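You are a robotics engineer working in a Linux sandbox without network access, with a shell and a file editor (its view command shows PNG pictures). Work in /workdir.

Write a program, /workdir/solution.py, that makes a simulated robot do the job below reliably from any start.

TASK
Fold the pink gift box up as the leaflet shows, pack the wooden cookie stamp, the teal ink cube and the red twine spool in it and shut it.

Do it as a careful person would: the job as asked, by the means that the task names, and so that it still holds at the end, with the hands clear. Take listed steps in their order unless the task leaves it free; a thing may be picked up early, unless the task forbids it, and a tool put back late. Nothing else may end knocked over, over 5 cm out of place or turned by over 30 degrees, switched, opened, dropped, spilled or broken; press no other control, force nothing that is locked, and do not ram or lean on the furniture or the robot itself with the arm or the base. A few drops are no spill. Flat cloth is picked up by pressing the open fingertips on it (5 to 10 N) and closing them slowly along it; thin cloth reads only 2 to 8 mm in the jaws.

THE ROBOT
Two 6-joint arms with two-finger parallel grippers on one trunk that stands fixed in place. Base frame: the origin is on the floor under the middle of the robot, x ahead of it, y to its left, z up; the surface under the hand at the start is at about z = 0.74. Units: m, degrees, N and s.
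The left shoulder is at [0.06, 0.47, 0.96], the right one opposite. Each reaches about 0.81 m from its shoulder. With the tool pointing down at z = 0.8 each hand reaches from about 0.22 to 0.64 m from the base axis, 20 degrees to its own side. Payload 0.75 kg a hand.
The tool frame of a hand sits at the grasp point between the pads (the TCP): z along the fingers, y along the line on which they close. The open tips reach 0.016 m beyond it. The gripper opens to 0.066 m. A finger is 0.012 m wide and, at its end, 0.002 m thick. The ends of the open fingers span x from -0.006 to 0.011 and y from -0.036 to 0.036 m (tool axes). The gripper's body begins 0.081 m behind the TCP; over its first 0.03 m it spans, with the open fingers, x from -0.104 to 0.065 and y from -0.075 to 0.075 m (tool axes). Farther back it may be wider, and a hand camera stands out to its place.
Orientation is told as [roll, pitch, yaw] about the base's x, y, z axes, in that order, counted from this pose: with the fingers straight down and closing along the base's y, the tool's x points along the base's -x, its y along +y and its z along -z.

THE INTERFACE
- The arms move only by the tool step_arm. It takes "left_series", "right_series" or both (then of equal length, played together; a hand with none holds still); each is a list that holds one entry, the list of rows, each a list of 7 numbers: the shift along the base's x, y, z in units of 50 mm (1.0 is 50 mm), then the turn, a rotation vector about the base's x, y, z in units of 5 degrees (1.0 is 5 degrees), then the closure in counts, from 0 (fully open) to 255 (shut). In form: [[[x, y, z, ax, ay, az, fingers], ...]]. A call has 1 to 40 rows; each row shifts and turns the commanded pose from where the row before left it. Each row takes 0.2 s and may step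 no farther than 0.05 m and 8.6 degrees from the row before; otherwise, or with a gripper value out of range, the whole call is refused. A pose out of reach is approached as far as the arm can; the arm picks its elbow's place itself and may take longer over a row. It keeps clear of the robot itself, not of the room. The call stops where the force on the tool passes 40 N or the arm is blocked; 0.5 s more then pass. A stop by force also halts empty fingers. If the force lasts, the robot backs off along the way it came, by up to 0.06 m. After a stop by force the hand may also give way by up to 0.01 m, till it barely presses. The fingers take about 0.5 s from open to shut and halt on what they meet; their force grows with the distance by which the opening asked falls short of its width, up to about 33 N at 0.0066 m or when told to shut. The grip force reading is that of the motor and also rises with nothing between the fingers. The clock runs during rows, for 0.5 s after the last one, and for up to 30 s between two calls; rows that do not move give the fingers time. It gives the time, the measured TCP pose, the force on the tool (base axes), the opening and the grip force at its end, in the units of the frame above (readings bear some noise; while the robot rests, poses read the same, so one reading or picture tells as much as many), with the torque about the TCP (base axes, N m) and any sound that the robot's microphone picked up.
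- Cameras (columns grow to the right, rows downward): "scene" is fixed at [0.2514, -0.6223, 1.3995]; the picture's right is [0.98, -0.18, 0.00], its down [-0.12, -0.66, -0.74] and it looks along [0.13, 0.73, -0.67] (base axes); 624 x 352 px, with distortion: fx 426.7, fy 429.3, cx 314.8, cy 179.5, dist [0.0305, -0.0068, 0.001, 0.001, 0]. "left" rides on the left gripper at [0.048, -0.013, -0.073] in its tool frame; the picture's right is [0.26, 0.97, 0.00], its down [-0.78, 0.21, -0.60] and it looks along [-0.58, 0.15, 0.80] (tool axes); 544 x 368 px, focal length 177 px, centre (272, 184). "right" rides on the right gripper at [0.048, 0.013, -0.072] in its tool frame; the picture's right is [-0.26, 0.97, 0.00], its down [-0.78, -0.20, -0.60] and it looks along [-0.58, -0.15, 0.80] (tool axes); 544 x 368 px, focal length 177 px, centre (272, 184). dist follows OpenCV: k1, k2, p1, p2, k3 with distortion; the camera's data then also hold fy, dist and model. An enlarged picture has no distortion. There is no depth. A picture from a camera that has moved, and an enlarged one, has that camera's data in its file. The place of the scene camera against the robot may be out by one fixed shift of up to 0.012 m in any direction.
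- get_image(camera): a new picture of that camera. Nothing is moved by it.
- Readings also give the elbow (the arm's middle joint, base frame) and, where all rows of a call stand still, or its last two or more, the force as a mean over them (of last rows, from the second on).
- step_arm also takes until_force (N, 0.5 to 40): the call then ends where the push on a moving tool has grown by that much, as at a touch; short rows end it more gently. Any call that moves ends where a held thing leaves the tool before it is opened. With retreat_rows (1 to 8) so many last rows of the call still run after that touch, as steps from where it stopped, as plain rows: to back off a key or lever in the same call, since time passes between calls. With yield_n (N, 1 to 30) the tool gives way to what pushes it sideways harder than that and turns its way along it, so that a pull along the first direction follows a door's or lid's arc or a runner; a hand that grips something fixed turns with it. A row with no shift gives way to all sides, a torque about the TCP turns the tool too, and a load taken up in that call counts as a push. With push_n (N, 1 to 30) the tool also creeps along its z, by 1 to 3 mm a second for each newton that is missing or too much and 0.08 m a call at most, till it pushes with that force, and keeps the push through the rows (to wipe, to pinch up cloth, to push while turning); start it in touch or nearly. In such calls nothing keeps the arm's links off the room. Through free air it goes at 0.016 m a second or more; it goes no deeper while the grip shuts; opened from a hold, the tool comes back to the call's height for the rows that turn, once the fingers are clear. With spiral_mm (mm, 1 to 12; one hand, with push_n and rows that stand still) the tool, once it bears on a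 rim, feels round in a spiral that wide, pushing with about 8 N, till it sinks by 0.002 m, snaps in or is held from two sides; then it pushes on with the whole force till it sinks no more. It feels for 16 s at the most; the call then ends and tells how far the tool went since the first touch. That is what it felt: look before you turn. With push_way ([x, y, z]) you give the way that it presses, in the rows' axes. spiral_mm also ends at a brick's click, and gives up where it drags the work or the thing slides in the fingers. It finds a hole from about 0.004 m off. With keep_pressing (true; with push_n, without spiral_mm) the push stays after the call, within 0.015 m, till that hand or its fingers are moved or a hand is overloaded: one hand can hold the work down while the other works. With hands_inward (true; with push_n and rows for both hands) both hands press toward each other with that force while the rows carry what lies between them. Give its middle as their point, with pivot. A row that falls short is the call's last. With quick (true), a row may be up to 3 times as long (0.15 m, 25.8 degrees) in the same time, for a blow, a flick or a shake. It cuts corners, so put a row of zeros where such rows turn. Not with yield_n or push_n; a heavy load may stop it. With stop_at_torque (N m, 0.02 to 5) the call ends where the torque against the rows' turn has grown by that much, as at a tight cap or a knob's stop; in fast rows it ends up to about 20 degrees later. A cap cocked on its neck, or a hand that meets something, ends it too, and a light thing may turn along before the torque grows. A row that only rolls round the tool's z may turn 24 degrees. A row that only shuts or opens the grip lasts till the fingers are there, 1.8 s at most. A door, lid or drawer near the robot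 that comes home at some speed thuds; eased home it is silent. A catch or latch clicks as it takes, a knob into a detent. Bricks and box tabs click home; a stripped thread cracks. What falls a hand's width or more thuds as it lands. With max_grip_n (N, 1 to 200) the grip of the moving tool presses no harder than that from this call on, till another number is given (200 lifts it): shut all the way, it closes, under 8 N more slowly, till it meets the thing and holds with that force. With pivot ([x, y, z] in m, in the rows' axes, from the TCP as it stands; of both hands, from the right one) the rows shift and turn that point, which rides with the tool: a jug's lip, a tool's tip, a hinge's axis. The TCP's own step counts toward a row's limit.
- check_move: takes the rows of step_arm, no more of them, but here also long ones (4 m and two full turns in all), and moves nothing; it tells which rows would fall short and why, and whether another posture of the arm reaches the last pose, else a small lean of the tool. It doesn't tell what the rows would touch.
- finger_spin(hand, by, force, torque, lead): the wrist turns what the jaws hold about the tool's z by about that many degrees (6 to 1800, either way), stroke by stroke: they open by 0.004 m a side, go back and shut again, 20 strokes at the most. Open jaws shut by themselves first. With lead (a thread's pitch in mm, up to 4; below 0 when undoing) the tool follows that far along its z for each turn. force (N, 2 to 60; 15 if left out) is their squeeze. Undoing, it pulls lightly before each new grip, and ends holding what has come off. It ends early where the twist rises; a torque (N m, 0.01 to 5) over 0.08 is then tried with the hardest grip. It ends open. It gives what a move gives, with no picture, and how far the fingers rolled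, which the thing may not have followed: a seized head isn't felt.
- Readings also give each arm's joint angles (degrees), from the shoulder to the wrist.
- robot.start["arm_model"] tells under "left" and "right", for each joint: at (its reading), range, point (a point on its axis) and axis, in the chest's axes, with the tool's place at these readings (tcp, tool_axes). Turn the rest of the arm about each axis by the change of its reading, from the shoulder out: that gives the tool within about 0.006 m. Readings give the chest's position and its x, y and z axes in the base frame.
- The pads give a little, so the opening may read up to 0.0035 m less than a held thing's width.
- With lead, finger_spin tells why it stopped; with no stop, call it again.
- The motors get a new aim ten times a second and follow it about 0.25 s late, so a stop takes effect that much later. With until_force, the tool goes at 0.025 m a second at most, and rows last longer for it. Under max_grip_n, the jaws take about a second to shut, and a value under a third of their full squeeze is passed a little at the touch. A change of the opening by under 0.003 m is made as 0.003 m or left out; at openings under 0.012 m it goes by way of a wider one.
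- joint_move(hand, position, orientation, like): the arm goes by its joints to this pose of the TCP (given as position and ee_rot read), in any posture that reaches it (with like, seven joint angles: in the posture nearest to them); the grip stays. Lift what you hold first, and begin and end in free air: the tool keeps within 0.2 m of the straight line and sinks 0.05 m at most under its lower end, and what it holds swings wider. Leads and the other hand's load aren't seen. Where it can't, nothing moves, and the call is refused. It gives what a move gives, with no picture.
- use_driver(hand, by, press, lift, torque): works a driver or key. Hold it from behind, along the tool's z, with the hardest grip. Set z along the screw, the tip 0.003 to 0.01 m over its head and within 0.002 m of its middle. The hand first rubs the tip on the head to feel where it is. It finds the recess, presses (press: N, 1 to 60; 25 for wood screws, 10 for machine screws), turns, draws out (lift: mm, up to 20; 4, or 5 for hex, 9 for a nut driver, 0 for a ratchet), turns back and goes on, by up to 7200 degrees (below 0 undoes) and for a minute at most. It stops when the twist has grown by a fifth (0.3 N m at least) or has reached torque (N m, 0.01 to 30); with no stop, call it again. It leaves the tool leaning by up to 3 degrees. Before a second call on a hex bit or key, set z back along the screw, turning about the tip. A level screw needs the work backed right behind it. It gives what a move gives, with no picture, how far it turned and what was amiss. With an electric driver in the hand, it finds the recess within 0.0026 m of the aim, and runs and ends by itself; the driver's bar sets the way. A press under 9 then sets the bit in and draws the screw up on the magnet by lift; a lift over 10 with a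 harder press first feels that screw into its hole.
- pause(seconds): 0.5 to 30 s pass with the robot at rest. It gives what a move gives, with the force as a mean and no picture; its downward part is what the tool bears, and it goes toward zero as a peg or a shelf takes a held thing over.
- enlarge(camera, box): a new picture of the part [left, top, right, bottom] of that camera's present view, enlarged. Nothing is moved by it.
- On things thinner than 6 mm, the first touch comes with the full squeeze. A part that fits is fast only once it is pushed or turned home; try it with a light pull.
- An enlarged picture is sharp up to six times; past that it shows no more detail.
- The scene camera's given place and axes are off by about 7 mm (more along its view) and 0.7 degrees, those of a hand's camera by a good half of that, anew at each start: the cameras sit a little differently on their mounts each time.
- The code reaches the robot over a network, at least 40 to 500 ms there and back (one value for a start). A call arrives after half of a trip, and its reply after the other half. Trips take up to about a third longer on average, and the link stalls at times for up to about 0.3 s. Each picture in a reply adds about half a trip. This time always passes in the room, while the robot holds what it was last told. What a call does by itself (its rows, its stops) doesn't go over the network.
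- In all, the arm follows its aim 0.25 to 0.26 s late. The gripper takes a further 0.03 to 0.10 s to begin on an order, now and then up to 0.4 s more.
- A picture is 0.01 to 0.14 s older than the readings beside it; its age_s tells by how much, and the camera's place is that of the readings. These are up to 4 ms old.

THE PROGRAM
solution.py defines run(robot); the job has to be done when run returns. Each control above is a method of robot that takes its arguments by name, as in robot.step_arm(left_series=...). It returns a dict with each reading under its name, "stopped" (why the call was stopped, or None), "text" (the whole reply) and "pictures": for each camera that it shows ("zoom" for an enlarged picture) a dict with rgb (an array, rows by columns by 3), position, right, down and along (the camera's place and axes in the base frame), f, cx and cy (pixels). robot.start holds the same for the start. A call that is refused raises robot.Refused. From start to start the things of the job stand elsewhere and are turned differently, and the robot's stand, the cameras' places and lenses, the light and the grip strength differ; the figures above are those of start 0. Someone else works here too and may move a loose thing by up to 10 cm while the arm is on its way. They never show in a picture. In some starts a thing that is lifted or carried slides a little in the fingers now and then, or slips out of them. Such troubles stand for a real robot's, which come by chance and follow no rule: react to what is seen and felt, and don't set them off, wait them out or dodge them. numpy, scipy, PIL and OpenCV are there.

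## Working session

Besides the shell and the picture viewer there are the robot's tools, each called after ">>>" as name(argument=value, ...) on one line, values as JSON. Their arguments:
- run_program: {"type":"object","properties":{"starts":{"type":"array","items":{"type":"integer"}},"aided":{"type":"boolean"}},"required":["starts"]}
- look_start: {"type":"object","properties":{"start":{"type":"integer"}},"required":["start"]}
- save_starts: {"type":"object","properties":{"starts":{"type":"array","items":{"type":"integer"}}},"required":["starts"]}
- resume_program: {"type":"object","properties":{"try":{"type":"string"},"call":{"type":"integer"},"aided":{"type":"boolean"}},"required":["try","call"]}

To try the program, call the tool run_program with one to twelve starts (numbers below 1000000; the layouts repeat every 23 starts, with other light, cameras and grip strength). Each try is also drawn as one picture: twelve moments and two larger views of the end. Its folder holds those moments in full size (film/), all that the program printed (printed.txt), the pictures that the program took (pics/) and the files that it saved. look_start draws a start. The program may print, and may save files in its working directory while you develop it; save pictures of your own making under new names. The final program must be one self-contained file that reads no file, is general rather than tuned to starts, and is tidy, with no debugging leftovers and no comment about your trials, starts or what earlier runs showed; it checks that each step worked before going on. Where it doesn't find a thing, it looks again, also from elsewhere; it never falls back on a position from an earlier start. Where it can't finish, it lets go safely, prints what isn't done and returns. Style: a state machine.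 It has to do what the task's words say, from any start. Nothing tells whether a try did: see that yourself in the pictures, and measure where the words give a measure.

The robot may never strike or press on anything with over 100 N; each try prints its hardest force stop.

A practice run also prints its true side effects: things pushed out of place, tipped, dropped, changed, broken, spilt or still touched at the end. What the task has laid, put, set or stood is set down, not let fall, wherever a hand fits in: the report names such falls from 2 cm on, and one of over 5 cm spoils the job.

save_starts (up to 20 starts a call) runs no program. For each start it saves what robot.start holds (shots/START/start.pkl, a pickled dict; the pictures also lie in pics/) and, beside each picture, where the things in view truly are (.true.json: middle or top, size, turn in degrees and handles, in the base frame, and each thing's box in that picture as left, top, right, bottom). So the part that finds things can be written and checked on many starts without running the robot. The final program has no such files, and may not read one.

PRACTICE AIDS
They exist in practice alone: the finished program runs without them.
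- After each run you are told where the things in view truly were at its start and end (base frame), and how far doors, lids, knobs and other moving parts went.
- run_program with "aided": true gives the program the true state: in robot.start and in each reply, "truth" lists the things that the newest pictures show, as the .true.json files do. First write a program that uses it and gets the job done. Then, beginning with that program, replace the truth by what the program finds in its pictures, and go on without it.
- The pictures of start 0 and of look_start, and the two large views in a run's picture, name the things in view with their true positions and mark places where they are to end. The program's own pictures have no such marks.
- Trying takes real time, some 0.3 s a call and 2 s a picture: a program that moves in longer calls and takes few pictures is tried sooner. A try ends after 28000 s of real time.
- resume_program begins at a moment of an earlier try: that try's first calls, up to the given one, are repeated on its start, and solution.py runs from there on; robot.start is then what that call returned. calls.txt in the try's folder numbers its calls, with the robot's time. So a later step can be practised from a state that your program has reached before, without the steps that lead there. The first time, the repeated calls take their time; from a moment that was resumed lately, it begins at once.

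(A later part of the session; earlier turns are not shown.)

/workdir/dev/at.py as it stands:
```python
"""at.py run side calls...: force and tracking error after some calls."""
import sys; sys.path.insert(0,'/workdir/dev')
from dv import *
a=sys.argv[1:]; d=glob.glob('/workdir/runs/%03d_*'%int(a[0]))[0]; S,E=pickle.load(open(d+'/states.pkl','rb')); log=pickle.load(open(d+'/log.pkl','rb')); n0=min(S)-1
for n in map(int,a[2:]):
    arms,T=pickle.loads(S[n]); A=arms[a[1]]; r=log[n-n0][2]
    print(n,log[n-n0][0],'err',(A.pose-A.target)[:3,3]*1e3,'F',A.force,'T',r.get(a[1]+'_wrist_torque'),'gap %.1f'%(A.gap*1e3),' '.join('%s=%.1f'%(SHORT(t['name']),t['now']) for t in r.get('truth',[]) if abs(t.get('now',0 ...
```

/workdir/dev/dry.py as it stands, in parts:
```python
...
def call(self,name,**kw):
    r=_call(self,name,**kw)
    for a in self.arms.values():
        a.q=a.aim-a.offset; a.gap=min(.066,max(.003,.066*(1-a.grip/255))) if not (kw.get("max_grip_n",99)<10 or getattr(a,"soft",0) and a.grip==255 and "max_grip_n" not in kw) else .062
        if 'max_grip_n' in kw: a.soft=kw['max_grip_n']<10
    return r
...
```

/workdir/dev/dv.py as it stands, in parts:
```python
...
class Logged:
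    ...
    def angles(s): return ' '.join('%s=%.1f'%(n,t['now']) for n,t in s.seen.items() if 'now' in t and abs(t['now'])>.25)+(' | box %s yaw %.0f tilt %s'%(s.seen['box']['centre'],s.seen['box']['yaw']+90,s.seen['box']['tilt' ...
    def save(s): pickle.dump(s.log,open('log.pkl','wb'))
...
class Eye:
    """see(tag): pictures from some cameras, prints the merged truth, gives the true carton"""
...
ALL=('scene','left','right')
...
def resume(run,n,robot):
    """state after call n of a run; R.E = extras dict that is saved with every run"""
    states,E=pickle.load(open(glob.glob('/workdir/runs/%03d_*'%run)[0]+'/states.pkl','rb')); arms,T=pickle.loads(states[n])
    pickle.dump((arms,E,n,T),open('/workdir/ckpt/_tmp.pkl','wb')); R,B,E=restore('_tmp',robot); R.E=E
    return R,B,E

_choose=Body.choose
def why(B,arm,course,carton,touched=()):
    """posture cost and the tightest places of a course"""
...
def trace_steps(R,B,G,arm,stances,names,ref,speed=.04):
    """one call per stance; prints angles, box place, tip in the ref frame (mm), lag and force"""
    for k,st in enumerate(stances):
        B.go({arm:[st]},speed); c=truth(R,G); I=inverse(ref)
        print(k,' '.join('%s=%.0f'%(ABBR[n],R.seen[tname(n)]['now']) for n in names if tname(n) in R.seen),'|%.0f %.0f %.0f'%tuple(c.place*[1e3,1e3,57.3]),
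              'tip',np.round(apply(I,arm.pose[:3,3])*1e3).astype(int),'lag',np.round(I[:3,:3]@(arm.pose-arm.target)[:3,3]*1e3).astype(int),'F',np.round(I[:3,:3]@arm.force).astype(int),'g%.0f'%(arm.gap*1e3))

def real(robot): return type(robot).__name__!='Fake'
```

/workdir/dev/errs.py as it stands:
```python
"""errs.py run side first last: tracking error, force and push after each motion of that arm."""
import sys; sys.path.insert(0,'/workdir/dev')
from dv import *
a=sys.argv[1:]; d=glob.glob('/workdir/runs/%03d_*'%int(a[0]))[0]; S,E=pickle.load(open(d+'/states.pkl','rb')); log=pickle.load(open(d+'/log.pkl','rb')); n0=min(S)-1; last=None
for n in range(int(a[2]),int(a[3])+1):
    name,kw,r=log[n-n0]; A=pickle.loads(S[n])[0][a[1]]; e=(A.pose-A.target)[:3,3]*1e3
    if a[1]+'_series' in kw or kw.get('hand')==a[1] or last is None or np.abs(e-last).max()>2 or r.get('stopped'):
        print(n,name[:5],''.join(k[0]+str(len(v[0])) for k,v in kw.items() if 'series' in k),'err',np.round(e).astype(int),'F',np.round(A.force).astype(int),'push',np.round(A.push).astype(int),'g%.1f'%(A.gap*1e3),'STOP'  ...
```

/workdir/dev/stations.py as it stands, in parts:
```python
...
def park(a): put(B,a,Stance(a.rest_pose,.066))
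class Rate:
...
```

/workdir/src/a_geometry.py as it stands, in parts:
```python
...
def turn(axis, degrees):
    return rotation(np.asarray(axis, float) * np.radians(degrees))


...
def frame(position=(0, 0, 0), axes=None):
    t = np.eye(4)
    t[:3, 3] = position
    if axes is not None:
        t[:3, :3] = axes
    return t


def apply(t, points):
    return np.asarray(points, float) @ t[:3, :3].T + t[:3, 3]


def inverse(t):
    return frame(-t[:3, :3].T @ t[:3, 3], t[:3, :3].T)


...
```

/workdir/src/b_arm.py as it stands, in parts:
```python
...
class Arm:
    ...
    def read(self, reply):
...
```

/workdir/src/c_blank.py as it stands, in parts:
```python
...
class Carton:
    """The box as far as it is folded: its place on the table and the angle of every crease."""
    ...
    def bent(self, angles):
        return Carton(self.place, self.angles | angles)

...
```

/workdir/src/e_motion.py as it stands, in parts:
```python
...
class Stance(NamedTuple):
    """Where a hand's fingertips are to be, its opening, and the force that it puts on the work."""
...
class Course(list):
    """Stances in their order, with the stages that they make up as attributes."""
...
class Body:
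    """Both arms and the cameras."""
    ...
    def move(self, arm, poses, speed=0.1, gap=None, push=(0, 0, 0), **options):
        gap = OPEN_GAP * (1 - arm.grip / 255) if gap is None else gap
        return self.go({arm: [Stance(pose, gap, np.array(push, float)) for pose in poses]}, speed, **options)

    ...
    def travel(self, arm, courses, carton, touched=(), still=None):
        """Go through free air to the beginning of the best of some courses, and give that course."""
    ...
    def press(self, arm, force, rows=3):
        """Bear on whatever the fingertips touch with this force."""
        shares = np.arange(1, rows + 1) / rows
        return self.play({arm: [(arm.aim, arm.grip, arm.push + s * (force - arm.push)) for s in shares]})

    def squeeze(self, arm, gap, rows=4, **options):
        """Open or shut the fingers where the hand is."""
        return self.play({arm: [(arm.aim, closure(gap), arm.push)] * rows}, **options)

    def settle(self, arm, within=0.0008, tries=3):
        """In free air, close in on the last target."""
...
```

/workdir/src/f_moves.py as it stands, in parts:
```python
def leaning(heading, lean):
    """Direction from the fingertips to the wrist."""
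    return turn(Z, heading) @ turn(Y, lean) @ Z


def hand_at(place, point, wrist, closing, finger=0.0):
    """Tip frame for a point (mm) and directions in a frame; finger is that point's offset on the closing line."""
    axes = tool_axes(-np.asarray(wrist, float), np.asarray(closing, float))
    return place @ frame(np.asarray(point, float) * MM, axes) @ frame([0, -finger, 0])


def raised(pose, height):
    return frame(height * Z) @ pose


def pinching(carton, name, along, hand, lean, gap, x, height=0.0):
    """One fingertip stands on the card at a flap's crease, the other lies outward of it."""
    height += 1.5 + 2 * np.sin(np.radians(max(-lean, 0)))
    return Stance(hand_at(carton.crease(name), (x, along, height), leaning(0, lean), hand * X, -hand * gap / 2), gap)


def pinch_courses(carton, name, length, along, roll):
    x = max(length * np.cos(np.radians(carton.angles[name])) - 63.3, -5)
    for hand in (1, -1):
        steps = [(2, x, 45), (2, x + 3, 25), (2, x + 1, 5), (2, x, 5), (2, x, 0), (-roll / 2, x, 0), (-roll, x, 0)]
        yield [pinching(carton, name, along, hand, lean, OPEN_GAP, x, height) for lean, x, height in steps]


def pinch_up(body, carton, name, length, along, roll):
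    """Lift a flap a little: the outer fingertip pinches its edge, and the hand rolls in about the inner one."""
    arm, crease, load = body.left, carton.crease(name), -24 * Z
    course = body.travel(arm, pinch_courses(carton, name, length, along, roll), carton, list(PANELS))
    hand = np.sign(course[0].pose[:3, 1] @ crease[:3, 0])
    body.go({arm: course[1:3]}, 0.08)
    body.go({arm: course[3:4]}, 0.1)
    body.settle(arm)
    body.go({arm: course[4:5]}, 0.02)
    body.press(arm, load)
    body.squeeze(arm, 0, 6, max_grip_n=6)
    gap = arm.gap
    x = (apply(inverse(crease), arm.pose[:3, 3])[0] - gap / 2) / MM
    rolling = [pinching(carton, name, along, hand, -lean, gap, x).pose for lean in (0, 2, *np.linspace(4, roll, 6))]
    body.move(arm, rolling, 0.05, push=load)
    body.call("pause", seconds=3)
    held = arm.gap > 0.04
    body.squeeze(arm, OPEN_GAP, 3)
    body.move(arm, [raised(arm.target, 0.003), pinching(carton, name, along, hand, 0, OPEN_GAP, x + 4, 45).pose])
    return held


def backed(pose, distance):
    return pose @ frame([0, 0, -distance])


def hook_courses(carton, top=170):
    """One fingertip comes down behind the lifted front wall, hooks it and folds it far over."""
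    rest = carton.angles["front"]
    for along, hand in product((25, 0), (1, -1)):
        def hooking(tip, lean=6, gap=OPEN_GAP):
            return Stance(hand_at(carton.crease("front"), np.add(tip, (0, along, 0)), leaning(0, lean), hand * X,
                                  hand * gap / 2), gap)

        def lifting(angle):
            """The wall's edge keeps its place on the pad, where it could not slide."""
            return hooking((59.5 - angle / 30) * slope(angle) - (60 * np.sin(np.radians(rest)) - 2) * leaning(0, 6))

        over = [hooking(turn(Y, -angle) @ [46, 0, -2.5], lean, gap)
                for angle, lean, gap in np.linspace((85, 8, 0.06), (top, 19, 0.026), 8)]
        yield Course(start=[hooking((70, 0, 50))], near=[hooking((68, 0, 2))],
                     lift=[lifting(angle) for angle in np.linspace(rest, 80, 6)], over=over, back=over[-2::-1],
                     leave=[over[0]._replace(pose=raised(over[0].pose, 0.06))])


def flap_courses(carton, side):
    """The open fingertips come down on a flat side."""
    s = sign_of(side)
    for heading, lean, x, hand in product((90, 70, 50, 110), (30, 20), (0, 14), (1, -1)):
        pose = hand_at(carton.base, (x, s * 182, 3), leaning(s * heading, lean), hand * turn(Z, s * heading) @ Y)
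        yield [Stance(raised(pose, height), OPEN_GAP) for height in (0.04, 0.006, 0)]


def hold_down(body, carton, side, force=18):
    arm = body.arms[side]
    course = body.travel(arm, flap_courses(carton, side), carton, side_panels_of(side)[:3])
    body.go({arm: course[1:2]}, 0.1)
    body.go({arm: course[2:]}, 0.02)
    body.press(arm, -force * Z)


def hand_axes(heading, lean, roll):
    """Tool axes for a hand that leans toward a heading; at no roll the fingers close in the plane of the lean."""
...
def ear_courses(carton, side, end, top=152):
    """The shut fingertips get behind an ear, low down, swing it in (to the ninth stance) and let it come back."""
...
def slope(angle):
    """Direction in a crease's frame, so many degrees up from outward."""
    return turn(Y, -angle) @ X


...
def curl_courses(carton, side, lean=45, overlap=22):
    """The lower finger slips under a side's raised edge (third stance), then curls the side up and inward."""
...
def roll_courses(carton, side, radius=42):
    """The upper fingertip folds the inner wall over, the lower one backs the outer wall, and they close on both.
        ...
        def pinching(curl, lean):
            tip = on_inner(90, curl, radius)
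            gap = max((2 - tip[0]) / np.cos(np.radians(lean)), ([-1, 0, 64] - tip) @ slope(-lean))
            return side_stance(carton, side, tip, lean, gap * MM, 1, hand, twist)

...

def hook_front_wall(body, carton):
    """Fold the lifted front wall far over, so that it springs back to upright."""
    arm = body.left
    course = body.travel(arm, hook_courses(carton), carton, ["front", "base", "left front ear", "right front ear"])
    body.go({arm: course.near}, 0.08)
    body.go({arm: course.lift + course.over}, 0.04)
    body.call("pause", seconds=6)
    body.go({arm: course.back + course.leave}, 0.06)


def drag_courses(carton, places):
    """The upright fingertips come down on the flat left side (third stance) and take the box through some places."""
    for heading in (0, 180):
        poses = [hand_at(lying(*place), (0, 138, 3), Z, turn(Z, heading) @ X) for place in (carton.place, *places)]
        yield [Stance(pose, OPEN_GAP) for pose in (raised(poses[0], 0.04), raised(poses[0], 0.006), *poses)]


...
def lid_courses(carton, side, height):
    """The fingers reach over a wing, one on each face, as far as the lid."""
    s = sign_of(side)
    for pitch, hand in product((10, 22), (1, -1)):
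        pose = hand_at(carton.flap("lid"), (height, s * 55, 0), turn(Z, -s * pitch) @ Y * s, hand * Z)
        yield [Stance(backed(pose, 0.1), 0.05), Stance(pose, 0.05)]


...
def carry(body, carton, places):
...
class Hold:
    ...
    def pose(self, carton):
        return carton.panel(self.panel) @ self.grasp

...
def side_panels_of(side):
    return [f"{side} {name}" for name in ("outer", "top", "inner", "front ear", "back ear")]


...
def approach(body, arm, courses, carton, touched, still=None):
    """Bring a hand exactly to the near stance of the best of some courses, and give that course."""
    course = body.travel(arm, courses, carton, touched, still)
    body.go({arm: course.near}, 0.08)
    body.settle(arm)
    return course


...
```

```bash
cd /workdir; python3 dev/errs.py 58 left 138 152; python3 dev/errs.py 58 right 138 152; python3 dev/at.py 58 left 142 143 144 145 146 147 148; tail -30 runs/058_start16/printed.txt; ls runs/058_start16/film; tail -15 runs/058_start16/calls.txt | cut -c1-200
```

```text
138 pause  err [ 1  0 -1] F [-7  4 21] push [  0   0 -24] g62.8 
139 step_ l3 err [ 0  0 -1] F [-8  6 22] push [  0   0 -24] g64.0 
140 step_ l5 err [ 0 -1 -1] F [ 5 -3 -3] push [0 0 0] g66.0 
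143 step_ l29 err [ 1 -1  1] F [ 4 -3 -4] push [0 0 0] g66.0 
144 step_ l4 err [0 0 0] F [0 0 4] push [0 0 0] g66.0 
145 step_ l23 err [-6  4 -3] F [-3  3  2] push [0 0 0] g26.5 
147 step_ l12 err [-1 -1  1] F [ 0  1 -4] push [0 0 0] g59.7 
138 pause  err [ 4 -1  0] F [ 0 -1 10] push [  0   0 -12] g1.8 
145 step_ l23 err [ 24 -17 -19] F [5 0 4] push [  0   0 -12] g3.0 
147 step_ l12 err [  9  -8 -17] F [ 2 -1  5] push [  0   0 -12] g2.0 
142 get_image err [ 0.36 -0.77 -0.55] F [ 5.2 -3.4 -3.1] T None gap 66.0 front=13.9 back=87.6
143 step_arm err [ 0.69 -0.8   0.92] F [ 3.9 -3.3 -3.7] T [0.04, -0.06, 0.03] gap 66.0 front=13.9 back=87.6 Llid_wing=-2.9
144 step_arm err [ 0.28 -0.18  0.08] F [0.4 0.3 3.7] T [0.03, 0.07, -0.02] gap 66.0 front=13.9 back=87.7 Llid_wing=-2.9
145 step_arm err [-6.48  3.91 -3.29] F [-3.3  3.1  1.7] T [-0.09, -0.09, -0.07] gap 26.5 front=32.0 lid=-39.2 Rback_ear=-1.6 back=135.5
146 pause err [-7.    4.02 -3.7 ] F [-3.6  1.8 -0.1] T [-0.03, -0.06, -0.03] gap 26.5 front=31.2 lid=-40.1 Rback_ear=-2.4 back=136.1
147 step_arm err [-1.3  -1.1   1.35] F [-0.3  0.7 -3.6] T [-0.07, -0.04, 0.05] gap 59.7 lid=-42.1 back=133.5 front=14.0 Llid_wing=-2.9
148 get_image err [-1.3  -1.1   1.35] F [-0.3  0.7 -3.6] T None gap 59.7 lid=-42.1 back=133.5 front=14.0 Llid_wing=-2.9
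[75] start Lw=22 |331 234 8.1 
  cost 1.1 left ['left wing'] post 0.02 (d0.43 pitch53 slack21) left inner/d405@18:-0 table/d405@18:1 stand/rail@18:10
True
[90] back Lw=-3 |329 234 8.6 
[104] carried B=76 |368 240 -32.0 
[115] ('lid', 0.0018) B=86 lid=3 |369 240 -32.4 
True
[130] pinch F=8 B=87 |369 240 -32.4 
True
[142] pinch F=14 lid=1 |369 241 -32.2 
[150] front B=134 lid=-42 |414 207 -32.7 
00_0s.png
01_17s.png
02_41s.png
03_58s.png
04_84s.png
05_103s.png
06_133s.png
07_162s.png
08_190s.png
09_217s.png
10_254s.png
11_279s.png
136 245.2 s step_arm
137 247.5 s step_arm
138 251.1 s pause
139 252.3 s step_arm
140 254.0 s step_arm
141 254.1 s get_image
142 254.3 s get_image
143 260.8 s step_arm
144 262.3 s step_arm
145 268.6 s step_arm
146 275.2 s pause
147 278.3 s step_arm
148 278.4 s get_image
149 278.6 s get_image
150 278.7 s get_imageTraceback (most recent call last):
  File "/workdir/dev/errs.py", line 6, in <module>
    name,kw,r=log[n-n0]; A=pickle.loads(S[n])[0][a[1]]; e=(A.pose-A.target)[:3,3]*1e3
              ~~~^^^^^^
IndexError: list index out of range
Traceback (most recent call last):
  File "/workdir/dev/errs.py", line 6, in <module>
    name,kw,r=log[n-n0]; A=pickle.loads(S[n])[0][a[1]]; e=(A.pose-A.target)[:3,3]*1e3
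              ~~~^^^^^^
IndexError: list index out of range
```

```bash
cd /workdir
python3 - <<'E'
import re
p='/workdir/src/f_moves.py'; s=open(p).read()
a=s.index('def pinch_courses'); b=s.index('def flap_courses')
new='''def backed(pose, distance):
    return pose @ frame([0, 0, -distance])


def pinch_course(carton, name, length, along, roll, hand):
    x = max(length * np.cos(np.radians(carton.angles[name])) - 63.3, -5)
    steps = [(2, x, 45), (2, x + 3, 25), (2, x + 1, 5), (2, x, 5), (2, x, 0), (-roll / 2, x, 0), (-roll, x, 0)]
    return [pinching(carton, name, along, hand, lean, OPEN_GAP, x, height) for lean, x, height in steps]


def pinch_and_roll(body, carton, name, along, roll, course, grip):
    """The inner fingertip holds the card down, the outer one pinches a flap's edge, and the hand rolls inward."""
    arm, crease, load = body.left, carton.crease(name), -24 * Z
    hand = np.sign(course[0].pose[:3, 1] @ crease[:3, 0])
    body.go({arm: course[1:3]}, 0.08)
    body.go({arm: course[3:4]}, 0.1)
    body.settle(arm)
    body.go({arm: course[4:5]}, 0.02)
    body.press(arm, load)
    body.squeeze(arm, 0, 6, max_grip_n=grip)
    gap = arm.gap
    x = (apply(inverse(crease), arm.pose[:3, 3])[0] - gap / 2) / MM
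    rolling = [pinching(carton, name, along, hand, -lean, gap, x).pose for lean in (0, 2, *np.linspace(4, roll, 6))]
    body.move(arm, rolling, 0.05, push=load)


def pinch_up(body, carton, name, length, along, roll):
    """Crease a flap so that its edge stays up; tells whether it was held to the end."""
    arm = body.left
    courses = [pinch_course(carton, name, length, along, roll, hand) for hand in (1, -1)]
    course = body.travel(arm, courses, carton, list(PANELS))
    pinch_and_roll(body, carton, name, along, roll, course, 6)
    body.call("pause", seconds=3)
    held = arm.gap > 0.04
    body.squeeze(arm, OPEN_GAP, 3)
    body.move(arm, [raised(arm.target, 0.003), course[0].pose])
    return held


def front_courses(carton, along, roll, top=170):
    """After a pinch the outer finger takes the front wall up by its edge, and then pushes it far over."""
    rest = carton.angles["front"]
    spot = 62.7 * np.sin(np.radians(rest)) - 3
    for hand in (1, -1):
        def hooking(tip, lean, gap):
            return Stance(hand_at(carton.crease("front"), np.add(tip, (0, along, 0)), leaning(0, lean), hand * X,
                                  hand * gap / 2), gap)

        lift = [hooking(62 * slope(angle) - spot * leaning(0, lean), lean, gap)._replace(gap=0)
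                for angle, lean, gap in np.linspace((rest + roll, -roll, 0.06), (88, 4, 0.05), 6)[1:]]
        over = [hooking(turn(Y, -angle) @ [46, 0, -2.5], lean, gap)
                for angle, lean, gap in np.linspace((95, 8, 0.055), (top, 19, 0.026), 7)]
        yield Course(pinch=pinch_course(carton, "front", 62.7, along, roll, hand), lift=lift, over=over,
                     back=[*over[-2::-1], hooking((10, 0, 48), 8, 0.06)], leave=[hooking((12, 0, 105), 8, 0.06)])


'''
s=s[:a]+new+s[b:]
a=s.index('def hook_front_wall'); b=s.index('def drag_courses')
s=s[:a]+'''def fold_front_wall(body, carton, along=0, roll=28):
    """Fold the creased front wall far over, so that it springs back to upright."""
    arm = body.left
    course = body.travel(arm, front_courses(carton, along, roll), carton, ["front", "base", "left front ear", "right front ear"])
    pinch_and_roll(body, carton, "front", along, roll, course, 4)
    body.go({arm: course.lift}, 0.04)
    body.go({arm: course.over}, 0.04, max_grip_n=200)
    body.call("pause", seconds=6)
    body.go({arm: course.back + course.leave}, 0.06)


'''+s[b:]
open(p,'w').write(s)
E
cat > solution.py <<'E'
import sys; sys.path.insert(0,'/workdir/dev')
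from dv import *
def run(robot):
    R,B,E=resume(58,142,robot); see=Eye(R,B,E['G']); D=np.array([1,1,np.pi/180])
    try:
        L,Rt=B.left,B.right
        car=see('start',('scene','left'),True)
        for along in (-15,0,15,25):
            for c in front_courses(car,along,28): print(along,why(B,L,c,car,["front", "base", "left front ear", "right front ear"]))
        along,roll=0,28
        course=B.travel(L,front_courses(car,along,roll),car,["front", "base", "left front ear", "right front ear"])
        pinch_and_roll(B,car,'front',along,roll,course,4); see('rolled',('left',))
        trace_steps(R,B,E['G'],L,course.lift,['front','back','lid'],car.crease('front'))
        B.go({L:course.over[:1]},.04,max_grip_n=200)
        trace_steps(R,B,E['G'],L,course.over,['front','back','lid'],car.crease('front'))
        B.call('pause',seconds=6); see('top',ALL)
        B.go({L:course.back+course.leave},.06); see('front',ALL,True)
    finally: R.save()
E
python3 dev/dry.py 2>&1 | grep -v '^[0-9] ' | tail -20
```

```text
-15 post 0.11 (d0.40 pitch11 slack38) tuck/body@6:11
-15 post 0.11 (d0.40 pitch11 slack38) tuck/body@6:11
15 post 0.10 (d0.40 pitch12 slack38) tuck/body@6:11
15 post 0.09 (d0.40 pitch12 slack38) tuck/body@6:11
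25 post 0.09 (d0.40 pitch12 slack38) other/rail@7:10 tuck/body@6:11
25 post 0.08 (d0.40 pitch12 slack37) other/d405@7:6 tuck/body@6:11
dry ok 0.2s rows 87
```

>>> resume_program(try="058_start16", call=142, aided=true)

```text
start 16: the program ran to its end; ended at 303 s after 34 calls; force stops 0; side effects: gift box lid is still touched; picture: runs/059_start16/film.png
truly, at the start (base frame, m): pink gift box middle [0.382, 0.183, 0.741], turned -91.0 degrees; wooden cookie stamp middle [0.462, -0.18, 0.753], turned 105.0 degrees; pink gift box inside top [0.386, 0.183, 0.743], turned -91.0 degrees; teal ink cube middle [0.389, -0.199, 0.753], turned 105.0 degrees; red twine spool middle [0.317, -0.219, 0.753], turned 105.0 degrees; pink gift box front wall middle [0.292, 0.184, 0.741], turned to 0.0 degrees (shut 90.0, open 0.0); narrow kit tray middle [0.389, -0.199, 0.745], turned 105.0 degrees; pink gift box right front ear middle [0.292, 0.068, 0.741], turned to -0.0 degrees (shut 90.0, open 0.0); pink gift box right outer wall middle [0.381, 0.058, 0.741], turned to -0.0 degrees (shut 90.0, open 0.0); pink gift box right wall top middle [0.38, 0.023, 0.741], turned to 0.0 degrees (shut 90.0, open 0.0); pink gift box back wall middle [0.473, 0.182, 0.741], turned to -0.0 degrees (shut 90.0, open 0.0); pink gift box left front ear middle [0.294, 0.3, 0.741], turned to -0.0 degrees (shut 90.0, open 0.0); pink gift box right inner wall middle [0.38, -0.011, 0.741], turned to 0.0 degrees (shut 90.0, open 0.0); pink gift box right back ear middle [0.47, 0.066, 0.741], turned to 0.0 degrees (shut 90.0, open 0.0); pink gift box left outer wall middle [0.383, 0.308, 0.741], turned to -0.0 degrees (shut 90.0, open 0.0); pink gift box left wall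 top middle [0.384, 0.343, 0.741], turned to 0.0 degrees (shut 90.0, open 0.0)
truly, at the end (base frame, m): pink gift box middle [0.417, 0.207, 0.741], turned -123.0 degrees; wooden cookie stamp middle [0.462, -0.18, 0.753], turned 105.0 degrees; pink gift box inside top [0.42, 0.205, 0.743], turned -123.0 degrees; teal ink cube middle [0.389, -0.199, 0.753], turned 105.0 degrees; red twine spool middle [0.317, -0.219, 0.753], turned 105.0 degrees; pink gift box right lid wing middle [0.371, 0.111, 0.844], turned to 0.0 degrees (shut 90.0, open 0.0); pink gift box lid middle [0.427, 0.2, 0.843], turned to -43.9 degrees (shut 90.0, open 0.0); pink gift box right back ear middle [0.386, 0.088, 0.763], turned to -2.4 degrees (shut 90.0, open 0.0); pink gift box back wall middle [0.447, 0.187, 0.764], turned to 135.4 degrees (shut 90.0, open 0.0); pink gift box tuck flap middle [0.425, 0.201, 0.928], turned to 0.1 degrees (shut 90.0, open 0.0); pink gift box right outer wall middle [0.349, 0.102, 0.742], turned to 0.3 degrees (shut 90.0, open 0.0); pink gift box front wall middle [0.342, 0.255, 0.751], turned to 17.0 degrees (shut 90.0, open 0.0); pink gift box right wall top middle [0.331, 0.072, 0.742], turned to -0.1 degrees (shut 90.0, open 0.0); pink gift box right front ear middle [0.28, 0.156, 0.751], turned to 0.9 degrees (shut 90.0, open 0.0); pink gift box left lid wing middle [0.485, 0.288, 0.844], turned to -2.8 degrees (shut 90.0, open 0.0); pink gift box right inner wall middle [0.312, 0.043, 0.742], turned to 0.0 degrees (shut 90.0, open 0.0)
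truly, parts that move: pink gift box front wall turns from 90 (shut) to 0 (open) degrees: 0 at the start, 0 to 41.6 on the way, 17 at the end; pink gift box right front ear turns from 90 (shut) to 0 (open) degrees: -0 at the start, -0 to 1.1 on the way, 0.9 at the end; pink gift box right outer wall turns from 90 (shut) to 0 (open) degrees: -0 at the start, -0 to 2.2 on the way, 0.3 at the end; pink gift box right wall top turns from 90 (shut) to 0 (open) degrees: 0 at the start, -0.3 to 0 on the way, -0.1 at the end; pink gift box back wall turns from 90 (shut) to 0 (open) degrees: -0 at the start, -0 to 136.5 on the way, 135.4 at the end; pink gift box left front ear turns from 90 (shut) to 0 (open) degrees: -0 at the start, -0 to 0.2 on the way, 0.2 at the end; pink gift box right inner wall turns from 90 (shut) to 0 (open) degrees: 0 at the start, 0 to 0.3 on the way, 0 at the end; pink gift box right back ear turns from 90 (shut) to 0 (open) degrees: 0 at the start, -2.8 to 0 on the way, -2.4 at the end
[144] start F=14 B=88 |369 241 -32.2 
-15 post 0.11 (d0.40 pitch11 slack38) tuck/body@6:11
-15 post 0.11 (d0.40 pitch11 slack38) tuck/body@6:11
0 post 0.10 (d0.40 pitch11 slack38) tuck/body@6:11
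0 post 0.10 (d0.40 pitch11 slack38) tuck/body@6:11
15 post 0.10 (d0.40 pitch12 slack38) tuck/body@6:11
15 post 0.09 (d0.40 pitch12 slack38) tuck/body@6:11
25 post 0.09 (d0.40 pitch12 slack38) other/rail@7:10 tuck/body@6:11
25 post 0.08 (d0.40 pitch12 slack37) other/d405@7:6 tuck/body@6:11
[155] rolled F=42 lid=2 |367 241 -32.2 
0 F=35 B=93 lid=1 |374 238 -33 tip [21 -1 25] lag [ 5 -1 -1] F [-3  0 -4] g52
1 F=34 B=99 lid=-2 |380 235 -33 tip [13 -2 33] lag [ 6 -2 -2] F [-3 -1 -3] g52
2 F=33 B=105 lid=-6 |387 230 -34 tip [ 2 -2 41] lag [ 5 -2 -1] F [-4 -1 -2] g52
3 F=34 B=110 lid=-9 |394 226 -34 tip [-7 -2 46] lag [ 6 -2 -2] F [-2 -1 -2] g52
4 F=36 B=114 lid=-12 |400 222 -34 tip [-17  -2  51] lag [ 7 -2 -1] F [-1 -1 -1] g52
0 F=32 B=118 lid=-16 |405 218 -34 tip [-24  -3  48] lag [ 5 -3 -2] F [-3 -1 -2] g56
1 F=35 B=121 lid=-20 |409 215 -34 tip [-28  -3  46] lag [ 8 -3 -3] F [10 -2  5] g51
2 F=36 B=127 lid=-28 |417 209 -34 tip [-36  -2  42] lag [ 7 -2 -3] F [ 5 -1  3] g46
3 F=36 B=131 lid=-33 |424 204 -35 tip [-43  -2  37] lag [ 6 -2 -3] F [ 3 -1  4] g42
4 F=37 B=133 lid=-38 |427 201 -35 tip [-47  -3  31] lag [ 7 -3 -2] F [ 2 -2  4] g36
5 F=36 B=134 lid=-40 |431 198 -35 tip [-49  -3  22] lag [ 7 -3 -2] F [ 5 -3  7] g32
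6 F=25 B=136 lid=-41 |437 193 -35 tip [-50  -2  12] lag [ 8 -2 -2] F [ 6 -2  8] g27
[172] top F=24 B=136 lid=-42 Rbe=-3 |437 193 -35.0 
[176] front F=17 B=135 lid=-44 Lw=-3 Rbe=-2 |416 205 -32.8
```

```bash
cd /workdir
cat dev/stations.py; python3 - <<'E'
p='/workdir/src/f_moves.py'; s=open(p).read()
a=s.index('def front_courses'); b=s.index('def flap_courses')
new='''def front_courses(carton, radius=40, top=170):
    """The fingers get around the lifted front wall, grip it and turn it past upright. The outer one then goes on
    alone, bearing down so that the box cannot slide, and pushes it far over."""
    crease, rest = carton.crease("front"), carton.angles["front"]
    for skew, along, hand in product((0, 15, -15, 28, -28), (0,), (1, -1)):
        def outer(tip, lean, gap, force=0.0, skew=skew):
            wrist = turn(Y, lean) @ turn(X, skew) @ Z
            return Stance(hand_at(crease, np.add(tip, (0, along, 0)), wrist, hand * slope(-lean), hand * gap / 2),
                          gap, -force * Z)

        def pushing(angle, lean, gap, force=0.0):
            return outer(turn(Y, -angle) @ [radius, 0, -1.5], lean, gap, force)

        reach = 61 * np.cos(np.radians(rest)) - 61 * np.sin(np.radians(rest)) + 4
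        yield Course(
            start=[outer((85, 0, 50), 45, 0.03)], near=[outer((68, 0, 3), 45, 0.03)],
            grip=[outer((reach, 0, 2), 45, 0.03), pushing(45, 45, 0.003)._replace(gap=0)],
            turn=[pushing(angle, 90 - angle, 0.003, force)._replace(gap=0)
                  for angle, force in np.linspace((55, 2), (113, 14), 6)],
            over=[pushing(*keys) for keys in ((118, -18, 0.014, 14), (126, -8, 0.022, 12), (136, 2, 0.028, 8),
                                              (148, 10, 0.03, 4), (160, 15, 0.03), (top, 19, 0.03))],
            back=[pushing(*keys) for keys in ((150, 12, 0.032), (130, 8, 0.04), (110, 8, 0.04), (80, 10, 0.04))],
            leave=[outer((12, 0, 100), 10, 0.04)])


'''
s=s[:a]+new+s[b:]
open(p,'w').write(s)
E
cat > tmp/st_front.py <<'E'
import sys; sys.path.insert(0,'/workdir/dev')
from dv import *
class F_: start=pickle.load(open('/workdir/shots/16/start.pkl','rb')); Refused=Exception
R,B,E=resume(58,104,F_()); B.blocks=[]; D=np.array([1,1,np.pi/180]); L=B.left
T=["front", "base", "left front ear", "right front ear"]
for x,y,yaw in [(.368,.245,-32),(.39,.22,-32),(.37,.24,-15),(.37,.24,0),(.39,.22,0),(.37,.22,15),(.39,.2,15),(.35,.22,30),(.37,.24,30),(.35,.24,15),(.37,.2,-62),(.352,.245,-62)]:
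    car=Carton((x,y,yaw)*D,{'back':76,'front':18,'left wing':-3})
    c,q=_c=dv_c=Body.__dict__['choose'](B,L,front_courses(car),car,T) if 0 else __import__('dv')._choose(B,L,front_courses(car),car,T)
    sk=np.degrees(np.arcsin(c[0].pose[:3,2]@car.crease('front')[:3,1]))
    print(x,y,yaw,'cost %.2f skew %.0f'%(B.cost,sk),why(B,L,c,car,T))
E
python3 tmp/st_front.py
```

```text
from geo import *
B=dry_body(); L,Rt=B.left,B.right; D=np.array([1,1,np.pi/180])
B.blocks=[(frame([.4,-.215,.74]),np.array([.25,.2,.024]))]
def park(a): put(B,a,Stance(a.rest_pose,.066))
class Rate:
    def __init__(s,loud): s.out=[]; s.loud=loud
    def __call__(s,tag,arm,courses,car,touched,hold=False):
        c,q=B.choose(arm,courses,car,touched); s.out.append((tag,B.cost))
        if s.loud: print('  ',tag,'%.1f'%B.cost,describe(car,c[-1].pose),why(B,arm,c,car,touched) if B.cost>.3 else '')
        if hold: put(B,arm,c[-1])
        return c
    def __str__(s): return ' '.join('%s:%.1f'%x for x in s.out)
def atW(P,r):
    car=Carton(P*D); park(L); park(Rt); ALLP=list(PANELS)
    r('flapR',Rt,flap_courses(car,'right'),car,ALLP,True)
    r('pinW',L,pinch_courses(car,'left wing',54.5,-11,40),car,ALLP)
    r('wing',L,wing_courses(car,(.368,.245,-32)*D),car,['lid','left wing','back','tuck'])
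def atF(P,r,ears=True):
    car=Carton(P*D,{'back':66}); park(L); park(Rt); ALLP=list(PANELS)
    r('drag',L,drag_courses(car,[]),car,side_panels_of('left')[:3])
    r('flapR',Rt,flap_courses(car,'right'),car,side_panels_of('right')[:3],True)
    r('pinF',L,pinch_courses(car,'front',62.7,0,22),car,ALLP)
    r('hook',L,hook_courses(car.bent({'front':12}),166),car,['front','base'])
    car=car.bent({'front':90,'left front ear':-30,'right front ear':-30}); park(L)
    r('lid',Rt,lid_courses(car,'right'),car,['lid','right wing'],True); Rt.gap=.003; car=car.bent({'back':90})
    for end in('back','front'):
        n=f'left {end} ear'
        if ears: r(end[0]+'e',L,ear_courses(car,'left',end,156),car,[n])
        car=car.bent({n:87})
def side_work(P,r,side,ears=True):
    other='right' if side=='left' else 'left'
    A={'front':89,'back':90,'right front ear':-30,'left front ear':-30}
    if side=='right': A|={'left front ear':90,'left back ear':90,'left outer':90,'left top':90,'left inner':90}
    car=Carton(P*D,A); park(L)
    r('lid',Rt,lid_courses(car,other),car,['lid',other+' wing'],True); Rt.gap=.003
    for end in('back','front'):
        n=f'{side} {end} ear'
        if ears: r(end[0]+'e',L,ear_courses(car,side,end,156),car,[n])
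        car=car.bent({n:87})
    r('curl',L,curl_courses(car,side),car,side_panels_of(side))
    car=car.bent({side+' outer':50,side+' top':23}); r('roll',L,roll_courses(car,side),car,side_panels_of(side))
0.368 0.245 -32 cost 8.64 skew 28 post 1.99 (d0.42 pitch35 slack13) stand/rail@0:-16 table/fing46@2:7
0.39 0.22 -32 cost 1.44 skew 28 post 1.27 (d0.45 pitch34 slack18) stand/cam@0:6 table/fing46@2:7
0.37 0.24 -15 cost 30.20 skew 28 post 3.96 (d0.39 pitch25 slack6) stand/rail@0:-41 table/fing46@2:7
0.37 0.24 0 cost 38.48 skew -28 post 0.01 (d0.48 pitch59 slack28) stand/rail@1:-52 table/fing46@2:7
0.39 0.22 0 cost 23.26 skew -15 post 0.01 (d0.48 pitch45 slack30) stand/rail@1:-38 table/fing46@2:12
0.37 0.22 15 cost 20.91 skew -28 post 0.00 (d0.50 pitch69 slack24) stand/rail@0:-36 table/fing46@2:7
0.39 0.2 15 cost 15.54 skew -28 post 0.05 (d0.53 pitch73 slack19) stand/rail@0:-29 table/fing46@2:7
0.35 0.22 30 cost 19.57 skew -28 post 0.00 (d0.49 pitch75 slack19) stand/rail@0:-34 table/fing46@2:7
0.37 0.24 30 cost 5.78 skew -28 post 0.00 (d0.49 pitch74 slack21) stand/rail@0:-14 table/fing46@2:7
0.35 0.24 15 cost 39.44 skew -28 post 0.00 (d0.47 pitch66 slack28) stand/rail@1:-53 table/fing46@2:7
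0.37 0.2 -62 cost 0.08 skew 15 post 0.08 (d0.47 pitch35 slack31) table/fing46@2:11
0.352 0.245 -62 cost 0.13 skew 28 post 0.01 (d0.45 pitch51 slack32) table/fing46@2:7
```

```bash
cd /workdir; cat > tmp/st2.py <<'E'
import sys; sys.path.insert(0,'/workdir/dev')
from stations import *
import dv
T=["front", "base", "left front ear", "right front ear"]
for P in eval(sys.argv[1]):
    r=Rate(len(sys.argv)>2); car=Carton(P*D,{'back':90,'front':0}); park(L); park(Rt)
    r('lid',Rt,lid_courses(car,'right',48),car,['lid','right wing'],True); Rt.gap=.003
    r('pin',L,[pinch_course(car,'front',62.7,0,28,h) for h in(1,-1)],car,list(PANELS))
    r('front',L,front_courses(car.bent({'front':18})),car,T)
    car=car.bent({'front':89,'right front ear':-30,'left front ear':-30})
    for end in('back','front'):
        n=f'left {end} ear'; r(end[0]+'e',L,ear_courses(car,'left',end,156),car,[n]); car=car.bent({n:87})
    r('curl',L,curl_courses(car,'left'),car,side_panels_of('left'))
    car=car.bent({'left outer':50,'left top':23}); r('roll',L,roll_courses(car,'left'),car,side_panels_of('left'))
    print(P,r,flush=True)
E
time python3 tmp/st2.py "[(.368,.245,-32),(.37,.24,-45),(.35,.24,-52),(.37,.24,-55),(.352,.245,-62),(.33,.24,-62),(.33,.26,-70)]"
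```

```text
(0.368, 0.245, -32) lid:0.0 pin:0.0 front:7.9 be:0.8 fe:0.8 curl:0.0 roll:7.1
(0.37, 0.24, -45) lid:0.0 pin:0.0 front:6.4 be:2.9 fe:0.8 curl:0.2 roll:2.9
(0.35, 0.24, -52) lid:0.0 pin:0.0 front:6.2 be:2.9 fe:0.8 curl:0.4 roll:1.9
(0.37, 0.24, -55) lid:0.1 pin:0.0 front:6.0 be:5.0 fe:0.8 curl:1.7 roll:0.8
(0.352, 0.245, -62) lid:0.3 pin:0.0 front:6.0 be:4.9 fe:0.8 curl:2.9 roll:0.3
(0.33, 0.24, -62) lid:0.2 pin:0.0 front:6.0 be:3.3 fe:0.8 curl:1.0 roll:0.6
(0.33, 0.26, -70) lid:4.1 pin:0.0 front:6.0 be:4.6 fe:0.8 curl:3.5 roll:0.3
real	0m11.976s
user	0m12.067s
sys	0m0.066s
```

```bash
cd /workdir; python3 - <<'E'
p='/workdir/src/f_moves.py'; s=open(p).read()
a=s.index('def pinch_course'); b=s.index('def front_courses')
s=s[:a]+'''def pinch_courses(carton, name, length, along, roll):
    x = max(length * np.cos(np.radians(carton.angles[name])) - 63.3, -5)
    for hand in (1, -1):
        steps = [(2, x, 45), (2, x + 3, 25), (2, x + 1, 5), (2, x, 5), (2, x, 0), (-roll / 2, x, 0), (-roll, x, 0)]
        yield [pinching(carton, name, along, hand, lean, OPEN_GAP, x, height) for lean, x, height in steps]


def pinch_up(body, carton, name, length, along, roll):
    """Lift a flap a little: the outer fingertip pinches its edge, and the hand rolls in about the inner one."""
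    arm, crease, load = body.left, carton.crease(name), -24 * Z
    course = body.travel(arm, pinch_courses(carton, name, length, along, roll), carton, list(PANELS))
    hand = np.sign(course[0].pose[:3, 1] @ crease[:3, 0])
    body.go({arm: course[1:3]}, 0.08)
    body.go({arm: course[3:4]}, 0.1)
    body.settle(arm)
    body.go({arm: course[4:5]}, 0.02)
    body.press(arm, load)
    body.squeeze(arm, 0, 6, max_grip_n=6)
    gap = arm.gap
    x = (apply(inverse(crease), arm.pose[:3, 3])[0] - gap / 2) / MM
    rolling = [pinching(carton, name, along, hand, -lean, gap, x).pose for lean in (0, 2, *np.linspace(4, roll, 6))]
    body.move(arm, rolling, 0.05, push=load)
    body.call("pause", seconds=3)
    held = arm.gap > 0.04
    body.squeeze(arm, OPEN_GAP, 3)
    body.move(arm, [raised(arm.target, 0.003), pinching(carton, name, along, hand, 0, OPEN_GAP, x + 4, 45).pose])
    return held


'''+s[b:]
a=s.index('def fold_front_wall'); b=s.index('def drag_courses')
s=s[:a]+'''def fold_front_wall(body, carton):
    """Fold the creased front wall far over, so that it springs back to upright."""
    arm = body.left
    course = approach(body, arm, front_courses(carton), carton, ["front", "base", "left front ear", "right front ear"])
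    body.go({arm: course.grip}, 0.04, max_grip_n=200)
    body.squeeze(arm, 0, 4)
    body.go({arm: course.turn + course.over}, 0.04)
    body.call("pause", seconds=6)
    body.go({arm: course.back + course.leave}, 0.06)


'''+s[b:]
open(p,'w').write(s)
E
cat > solution.py <<'E'
import sys; sys.path.insert(0,'/workdir/dev')
from dv import *
def run(robot):
    R,B,E=resume(58,90,robot); see=Eye(R,B,E['G']); D=np.array([1,1,np.pi/180])
    try:
        L,Rt=B.left,B.right; F=(.368,.245,-32)*D; G=(.352,.245,-62)*D
        see.expect=Carton(G,{'back':75}); car=see('back',ALL,True)
        if not real(robot): car=Carton((.329,.234,8.6)*D,{'back':75})
        B.move(Rt,[raised(Rt.target,.05)]); B.park(Rt,car)
        carry(B,car,[G]); see.expect=Carton(G,car.angles); car=see('carried',ALL)
        for roll,a in((24,9),(34,20)):
            print(pinch_up(B,car,'front',62.7,-15,roll)); see.expect=car.bent({'front':a}); car=see('pinch',('scene','left'))
        T=["front", "base", "left front ear", "right front ear"]; N=['front','back','left front ear']; ref=car.crease('front')
        course=approach(B,L,front_courses(car),car,T); see('near',('left',))
        B.squeeze(L,.03,1,max_grip_n=200)
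        trace_steps(R,B,E['G'],L,course.grip,N,ref); B.squeeze(L,0,4); see(('grip',L.gap),('scene','left'))
        trace_steps(R,B,E['G'],L,course.turn+course.over,N,ref)
        B.call('pause',seconds=6); see('top',ALL)
        B.go({L:course.back+course.leave},.06); see('front',ALL,True)
    finally: R.save()
E
python3 dev/dry.py 2>&1 | grep -v '^[0-9]* ' | tail -20
```

```text
True
True
dry ok 0.6s rows 274
```

>>> resume_program(try="058_start16", call=90, aided=true)

```text
start 16: the program crashed; ended at 218 s after 31 calls; force stops 1, the hardest at 40 N; side effects: gift box is still touched; gift box front is still touched; picture: runs/060_start16/film.png
truly, at the start (base frame, m): pink gift box middle [0.382, 0.183, 0.741], turned -91.0 degrees; wooden cookie stamp middle [0.462, -0.18, 0.753], turned 105.0 degrees; pink gift box inside top [0.386, 0.183, 0.743], turned -91.0 degrees; teal ink cube middle [0.389, -0.199, 0.753], turned 105.0 degrees; red twine spool middle [0.317, -0.219, 0.753], turned 105.0 degrees; pink gift box front wall middle [0.292, 0.184, 0.741], turned to 0.0 degrees (shut 90.0, open 0.0); narrow kit tray middle [0.389, -0.199, 0.745], turned 105.0 degrees; pink gift box right front ear middle [0.292, 0.068, 0.741], turned to -0.0 degrees (shut 90.0, open 0.0); pink gift box right outer wall middle [0.381, 0.058, 0.741], turned to -0.0 degrees (shut 90.0, open 0.0); pink gift box right wall top middle [0.38, 0.023, 0.741], turned to 0.0 degrees (shut 90.0, open 0.0); pink gift box back wall middle [0.473, 0.182, 0.741], turned to -0.0 degrees (shut 90.0, open 0.0); pink gift box left front ear middle [0.294, 0.3, 0.741], turned to -0.0 degrees (shut 90.0, open 0.0); pink gift box right inner wall middle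 [0.38, -0.011, 0.741], turned to 0.0 degrees (shut 90.0, open 0.0); pink gift box right back ear middle [0.47, 0.066, 0.741], turned to 0.0 degrees (shut 90.0, open 0.0); pink gift box left outer wall middle [0.383, 0.308, 0.741], turned to -0.0 degrees (shut 90.0, open 0.0); pink gift box left wall top middle [0.384, 0.343, 0.741], turned to 0.0 degrees (shut 90.0, open 0.0)
truly, at the end (base frame, m): pink gift box middle [0.352, 0.239, 0.742], turned -152.0 degrees; wooden cookie stamp middle [0.462, -0.18, 0.753], turned 105.0 degrees; pink gift box inside top [0.354, 0.236, 0.743], turned -152.0 degrees; teal ink cube middle [0.389, -0.199, 0.753], turned 105.0 degrees; red twine spool middle [0.317, -0.219, 0.753], turned 105.0 degrees; pink gift box front wall middle [0.309, 0.318, 0.746], turned to 8.5 degrees (shut 90.0, open 0.0); pink gift box left front ear middle [0.412, 0.372, 0.746], turned to 0.2 degrees (shut 90.0, open 0.0); pink gift box right front ear middle [0.208, 0.262, 0.746], turned to 1.0 degrees (shut 90.0, open 0.0); pink gift box left outer wall middle [0.462, 0.298, 0.742], turned to 0.6 degrees (shut 90.0, open 0.0); pink gift box back wall middle [0.385, 0.177, 0.771], turned to 67.8 degrees (shut 90.0, open 0.0); pink gift box right outer wall middle [0.242, 0.18, 0.742], turned to 0.5 degrees (shut 90.0, open 0.0); pink gift box left wall top middle [0.493, 0.315, 0.742], turned to 0.2 degrees (shut 90.0, open 0.0); pink gift box left back ear middle [0.488, 0.232, 0.769], turned to -1.4 degrees (shut 90.0, open 0.0); pink gift box right wall top middle [0.211, 0.163, 0.742], turned to -0.1 degrees (shut 90.0, open 0.0); pink gift box left inner wall middle [0.523, 0.331, 0.743], turned to -0.0 degrees (shut 90.0, open 0.0); pink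 gift box right back ear middle [0.283, 0.122, 0.769], turned to -1.4 degrees (shut 90.0, open 0.0)
truly, parts that move: pink gift box front wall turns from 90 (shut) to 0 (open) degrees: 0 at the start, 0 to 25.7 on the way, 8.5 at the end; pink gift box right front ear turns from 90 (shut) to 0 (open) degrees: -0 at the start, -0 to 1.1 on the way, 1 at the end; pink gift box right outer wall turns from 90 (shut) to 0 (open) degrees: -0 at the start, -0 to 0.7 on the way, 0.5 at the end; pink gift box right wall top turns from 90 (shut) to 0 (open) degrees: 0 at the start, -0.3 to 0 on the way, -0.1 at the end; pink gift box back wall turns from 90 (shut) to 0 (open) degrees: -0 at the start, -0 to 86.1 on the way, 67.8 at the end; pink gift box left front ear turns from 90 (shut) to 0 (open) degrees: -0 at the start, -0 to 0.2 on the way, 0.2 at the end; pink gift box right inner wall turns from 90 (shut) to 0 (open) degrees: 0 at the start, 0 to 0.3 on the way, 0.1 at the end; pink gift box right back ear turns from 90 (shut) to 0 (open) degrees: 0 at the start, -1.6 to 0 on the way, -1.4 at the end
[93] back Lw=-3 |329 234 8.6 
[108] carried B=76 |351 238 -62.0 
  [120] row 1 (left hand): the force on the tool passed its limit at 40 N (the readings are from a
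Traceback (most recent call last):
  File "solution.py", line 12, in run
    print(pinch_up(B,car,'front',62.7,-15,roll)); see.expect=car.bent({'front':a}); car=see('pinch',('scene','left'))
          ~~~~~~~~^^^^^^^^^^^^^^^^^^^^^^^^^^^^^
  File "/workdir/src/f_moves.py", line 52, in pinch_up
    body.squeeze(arm, OPEN_GAP, 3)
    ~~~~~~~~~~~~^^^^^^^^^^^^^^^^^^
  File "/workdir/src/e_motion.py", line 242, in squeeze
    return self.play({arm: [(arm.aim, closure(gap), arm.push)] * rows}, **options)
           ~~~~~~~~~^^^^^^^^^^^^^^^^^^^^^^^^^^^^^^^^^^^^^^^^^^^^^^^^^^^^^^^^^^^^^^
  File "/workdir/src/e_motion.py", line 127, in play
    raise Trouble("a hand was stopped on its way")
dv.Trouble: a hand was stopped on its way
```

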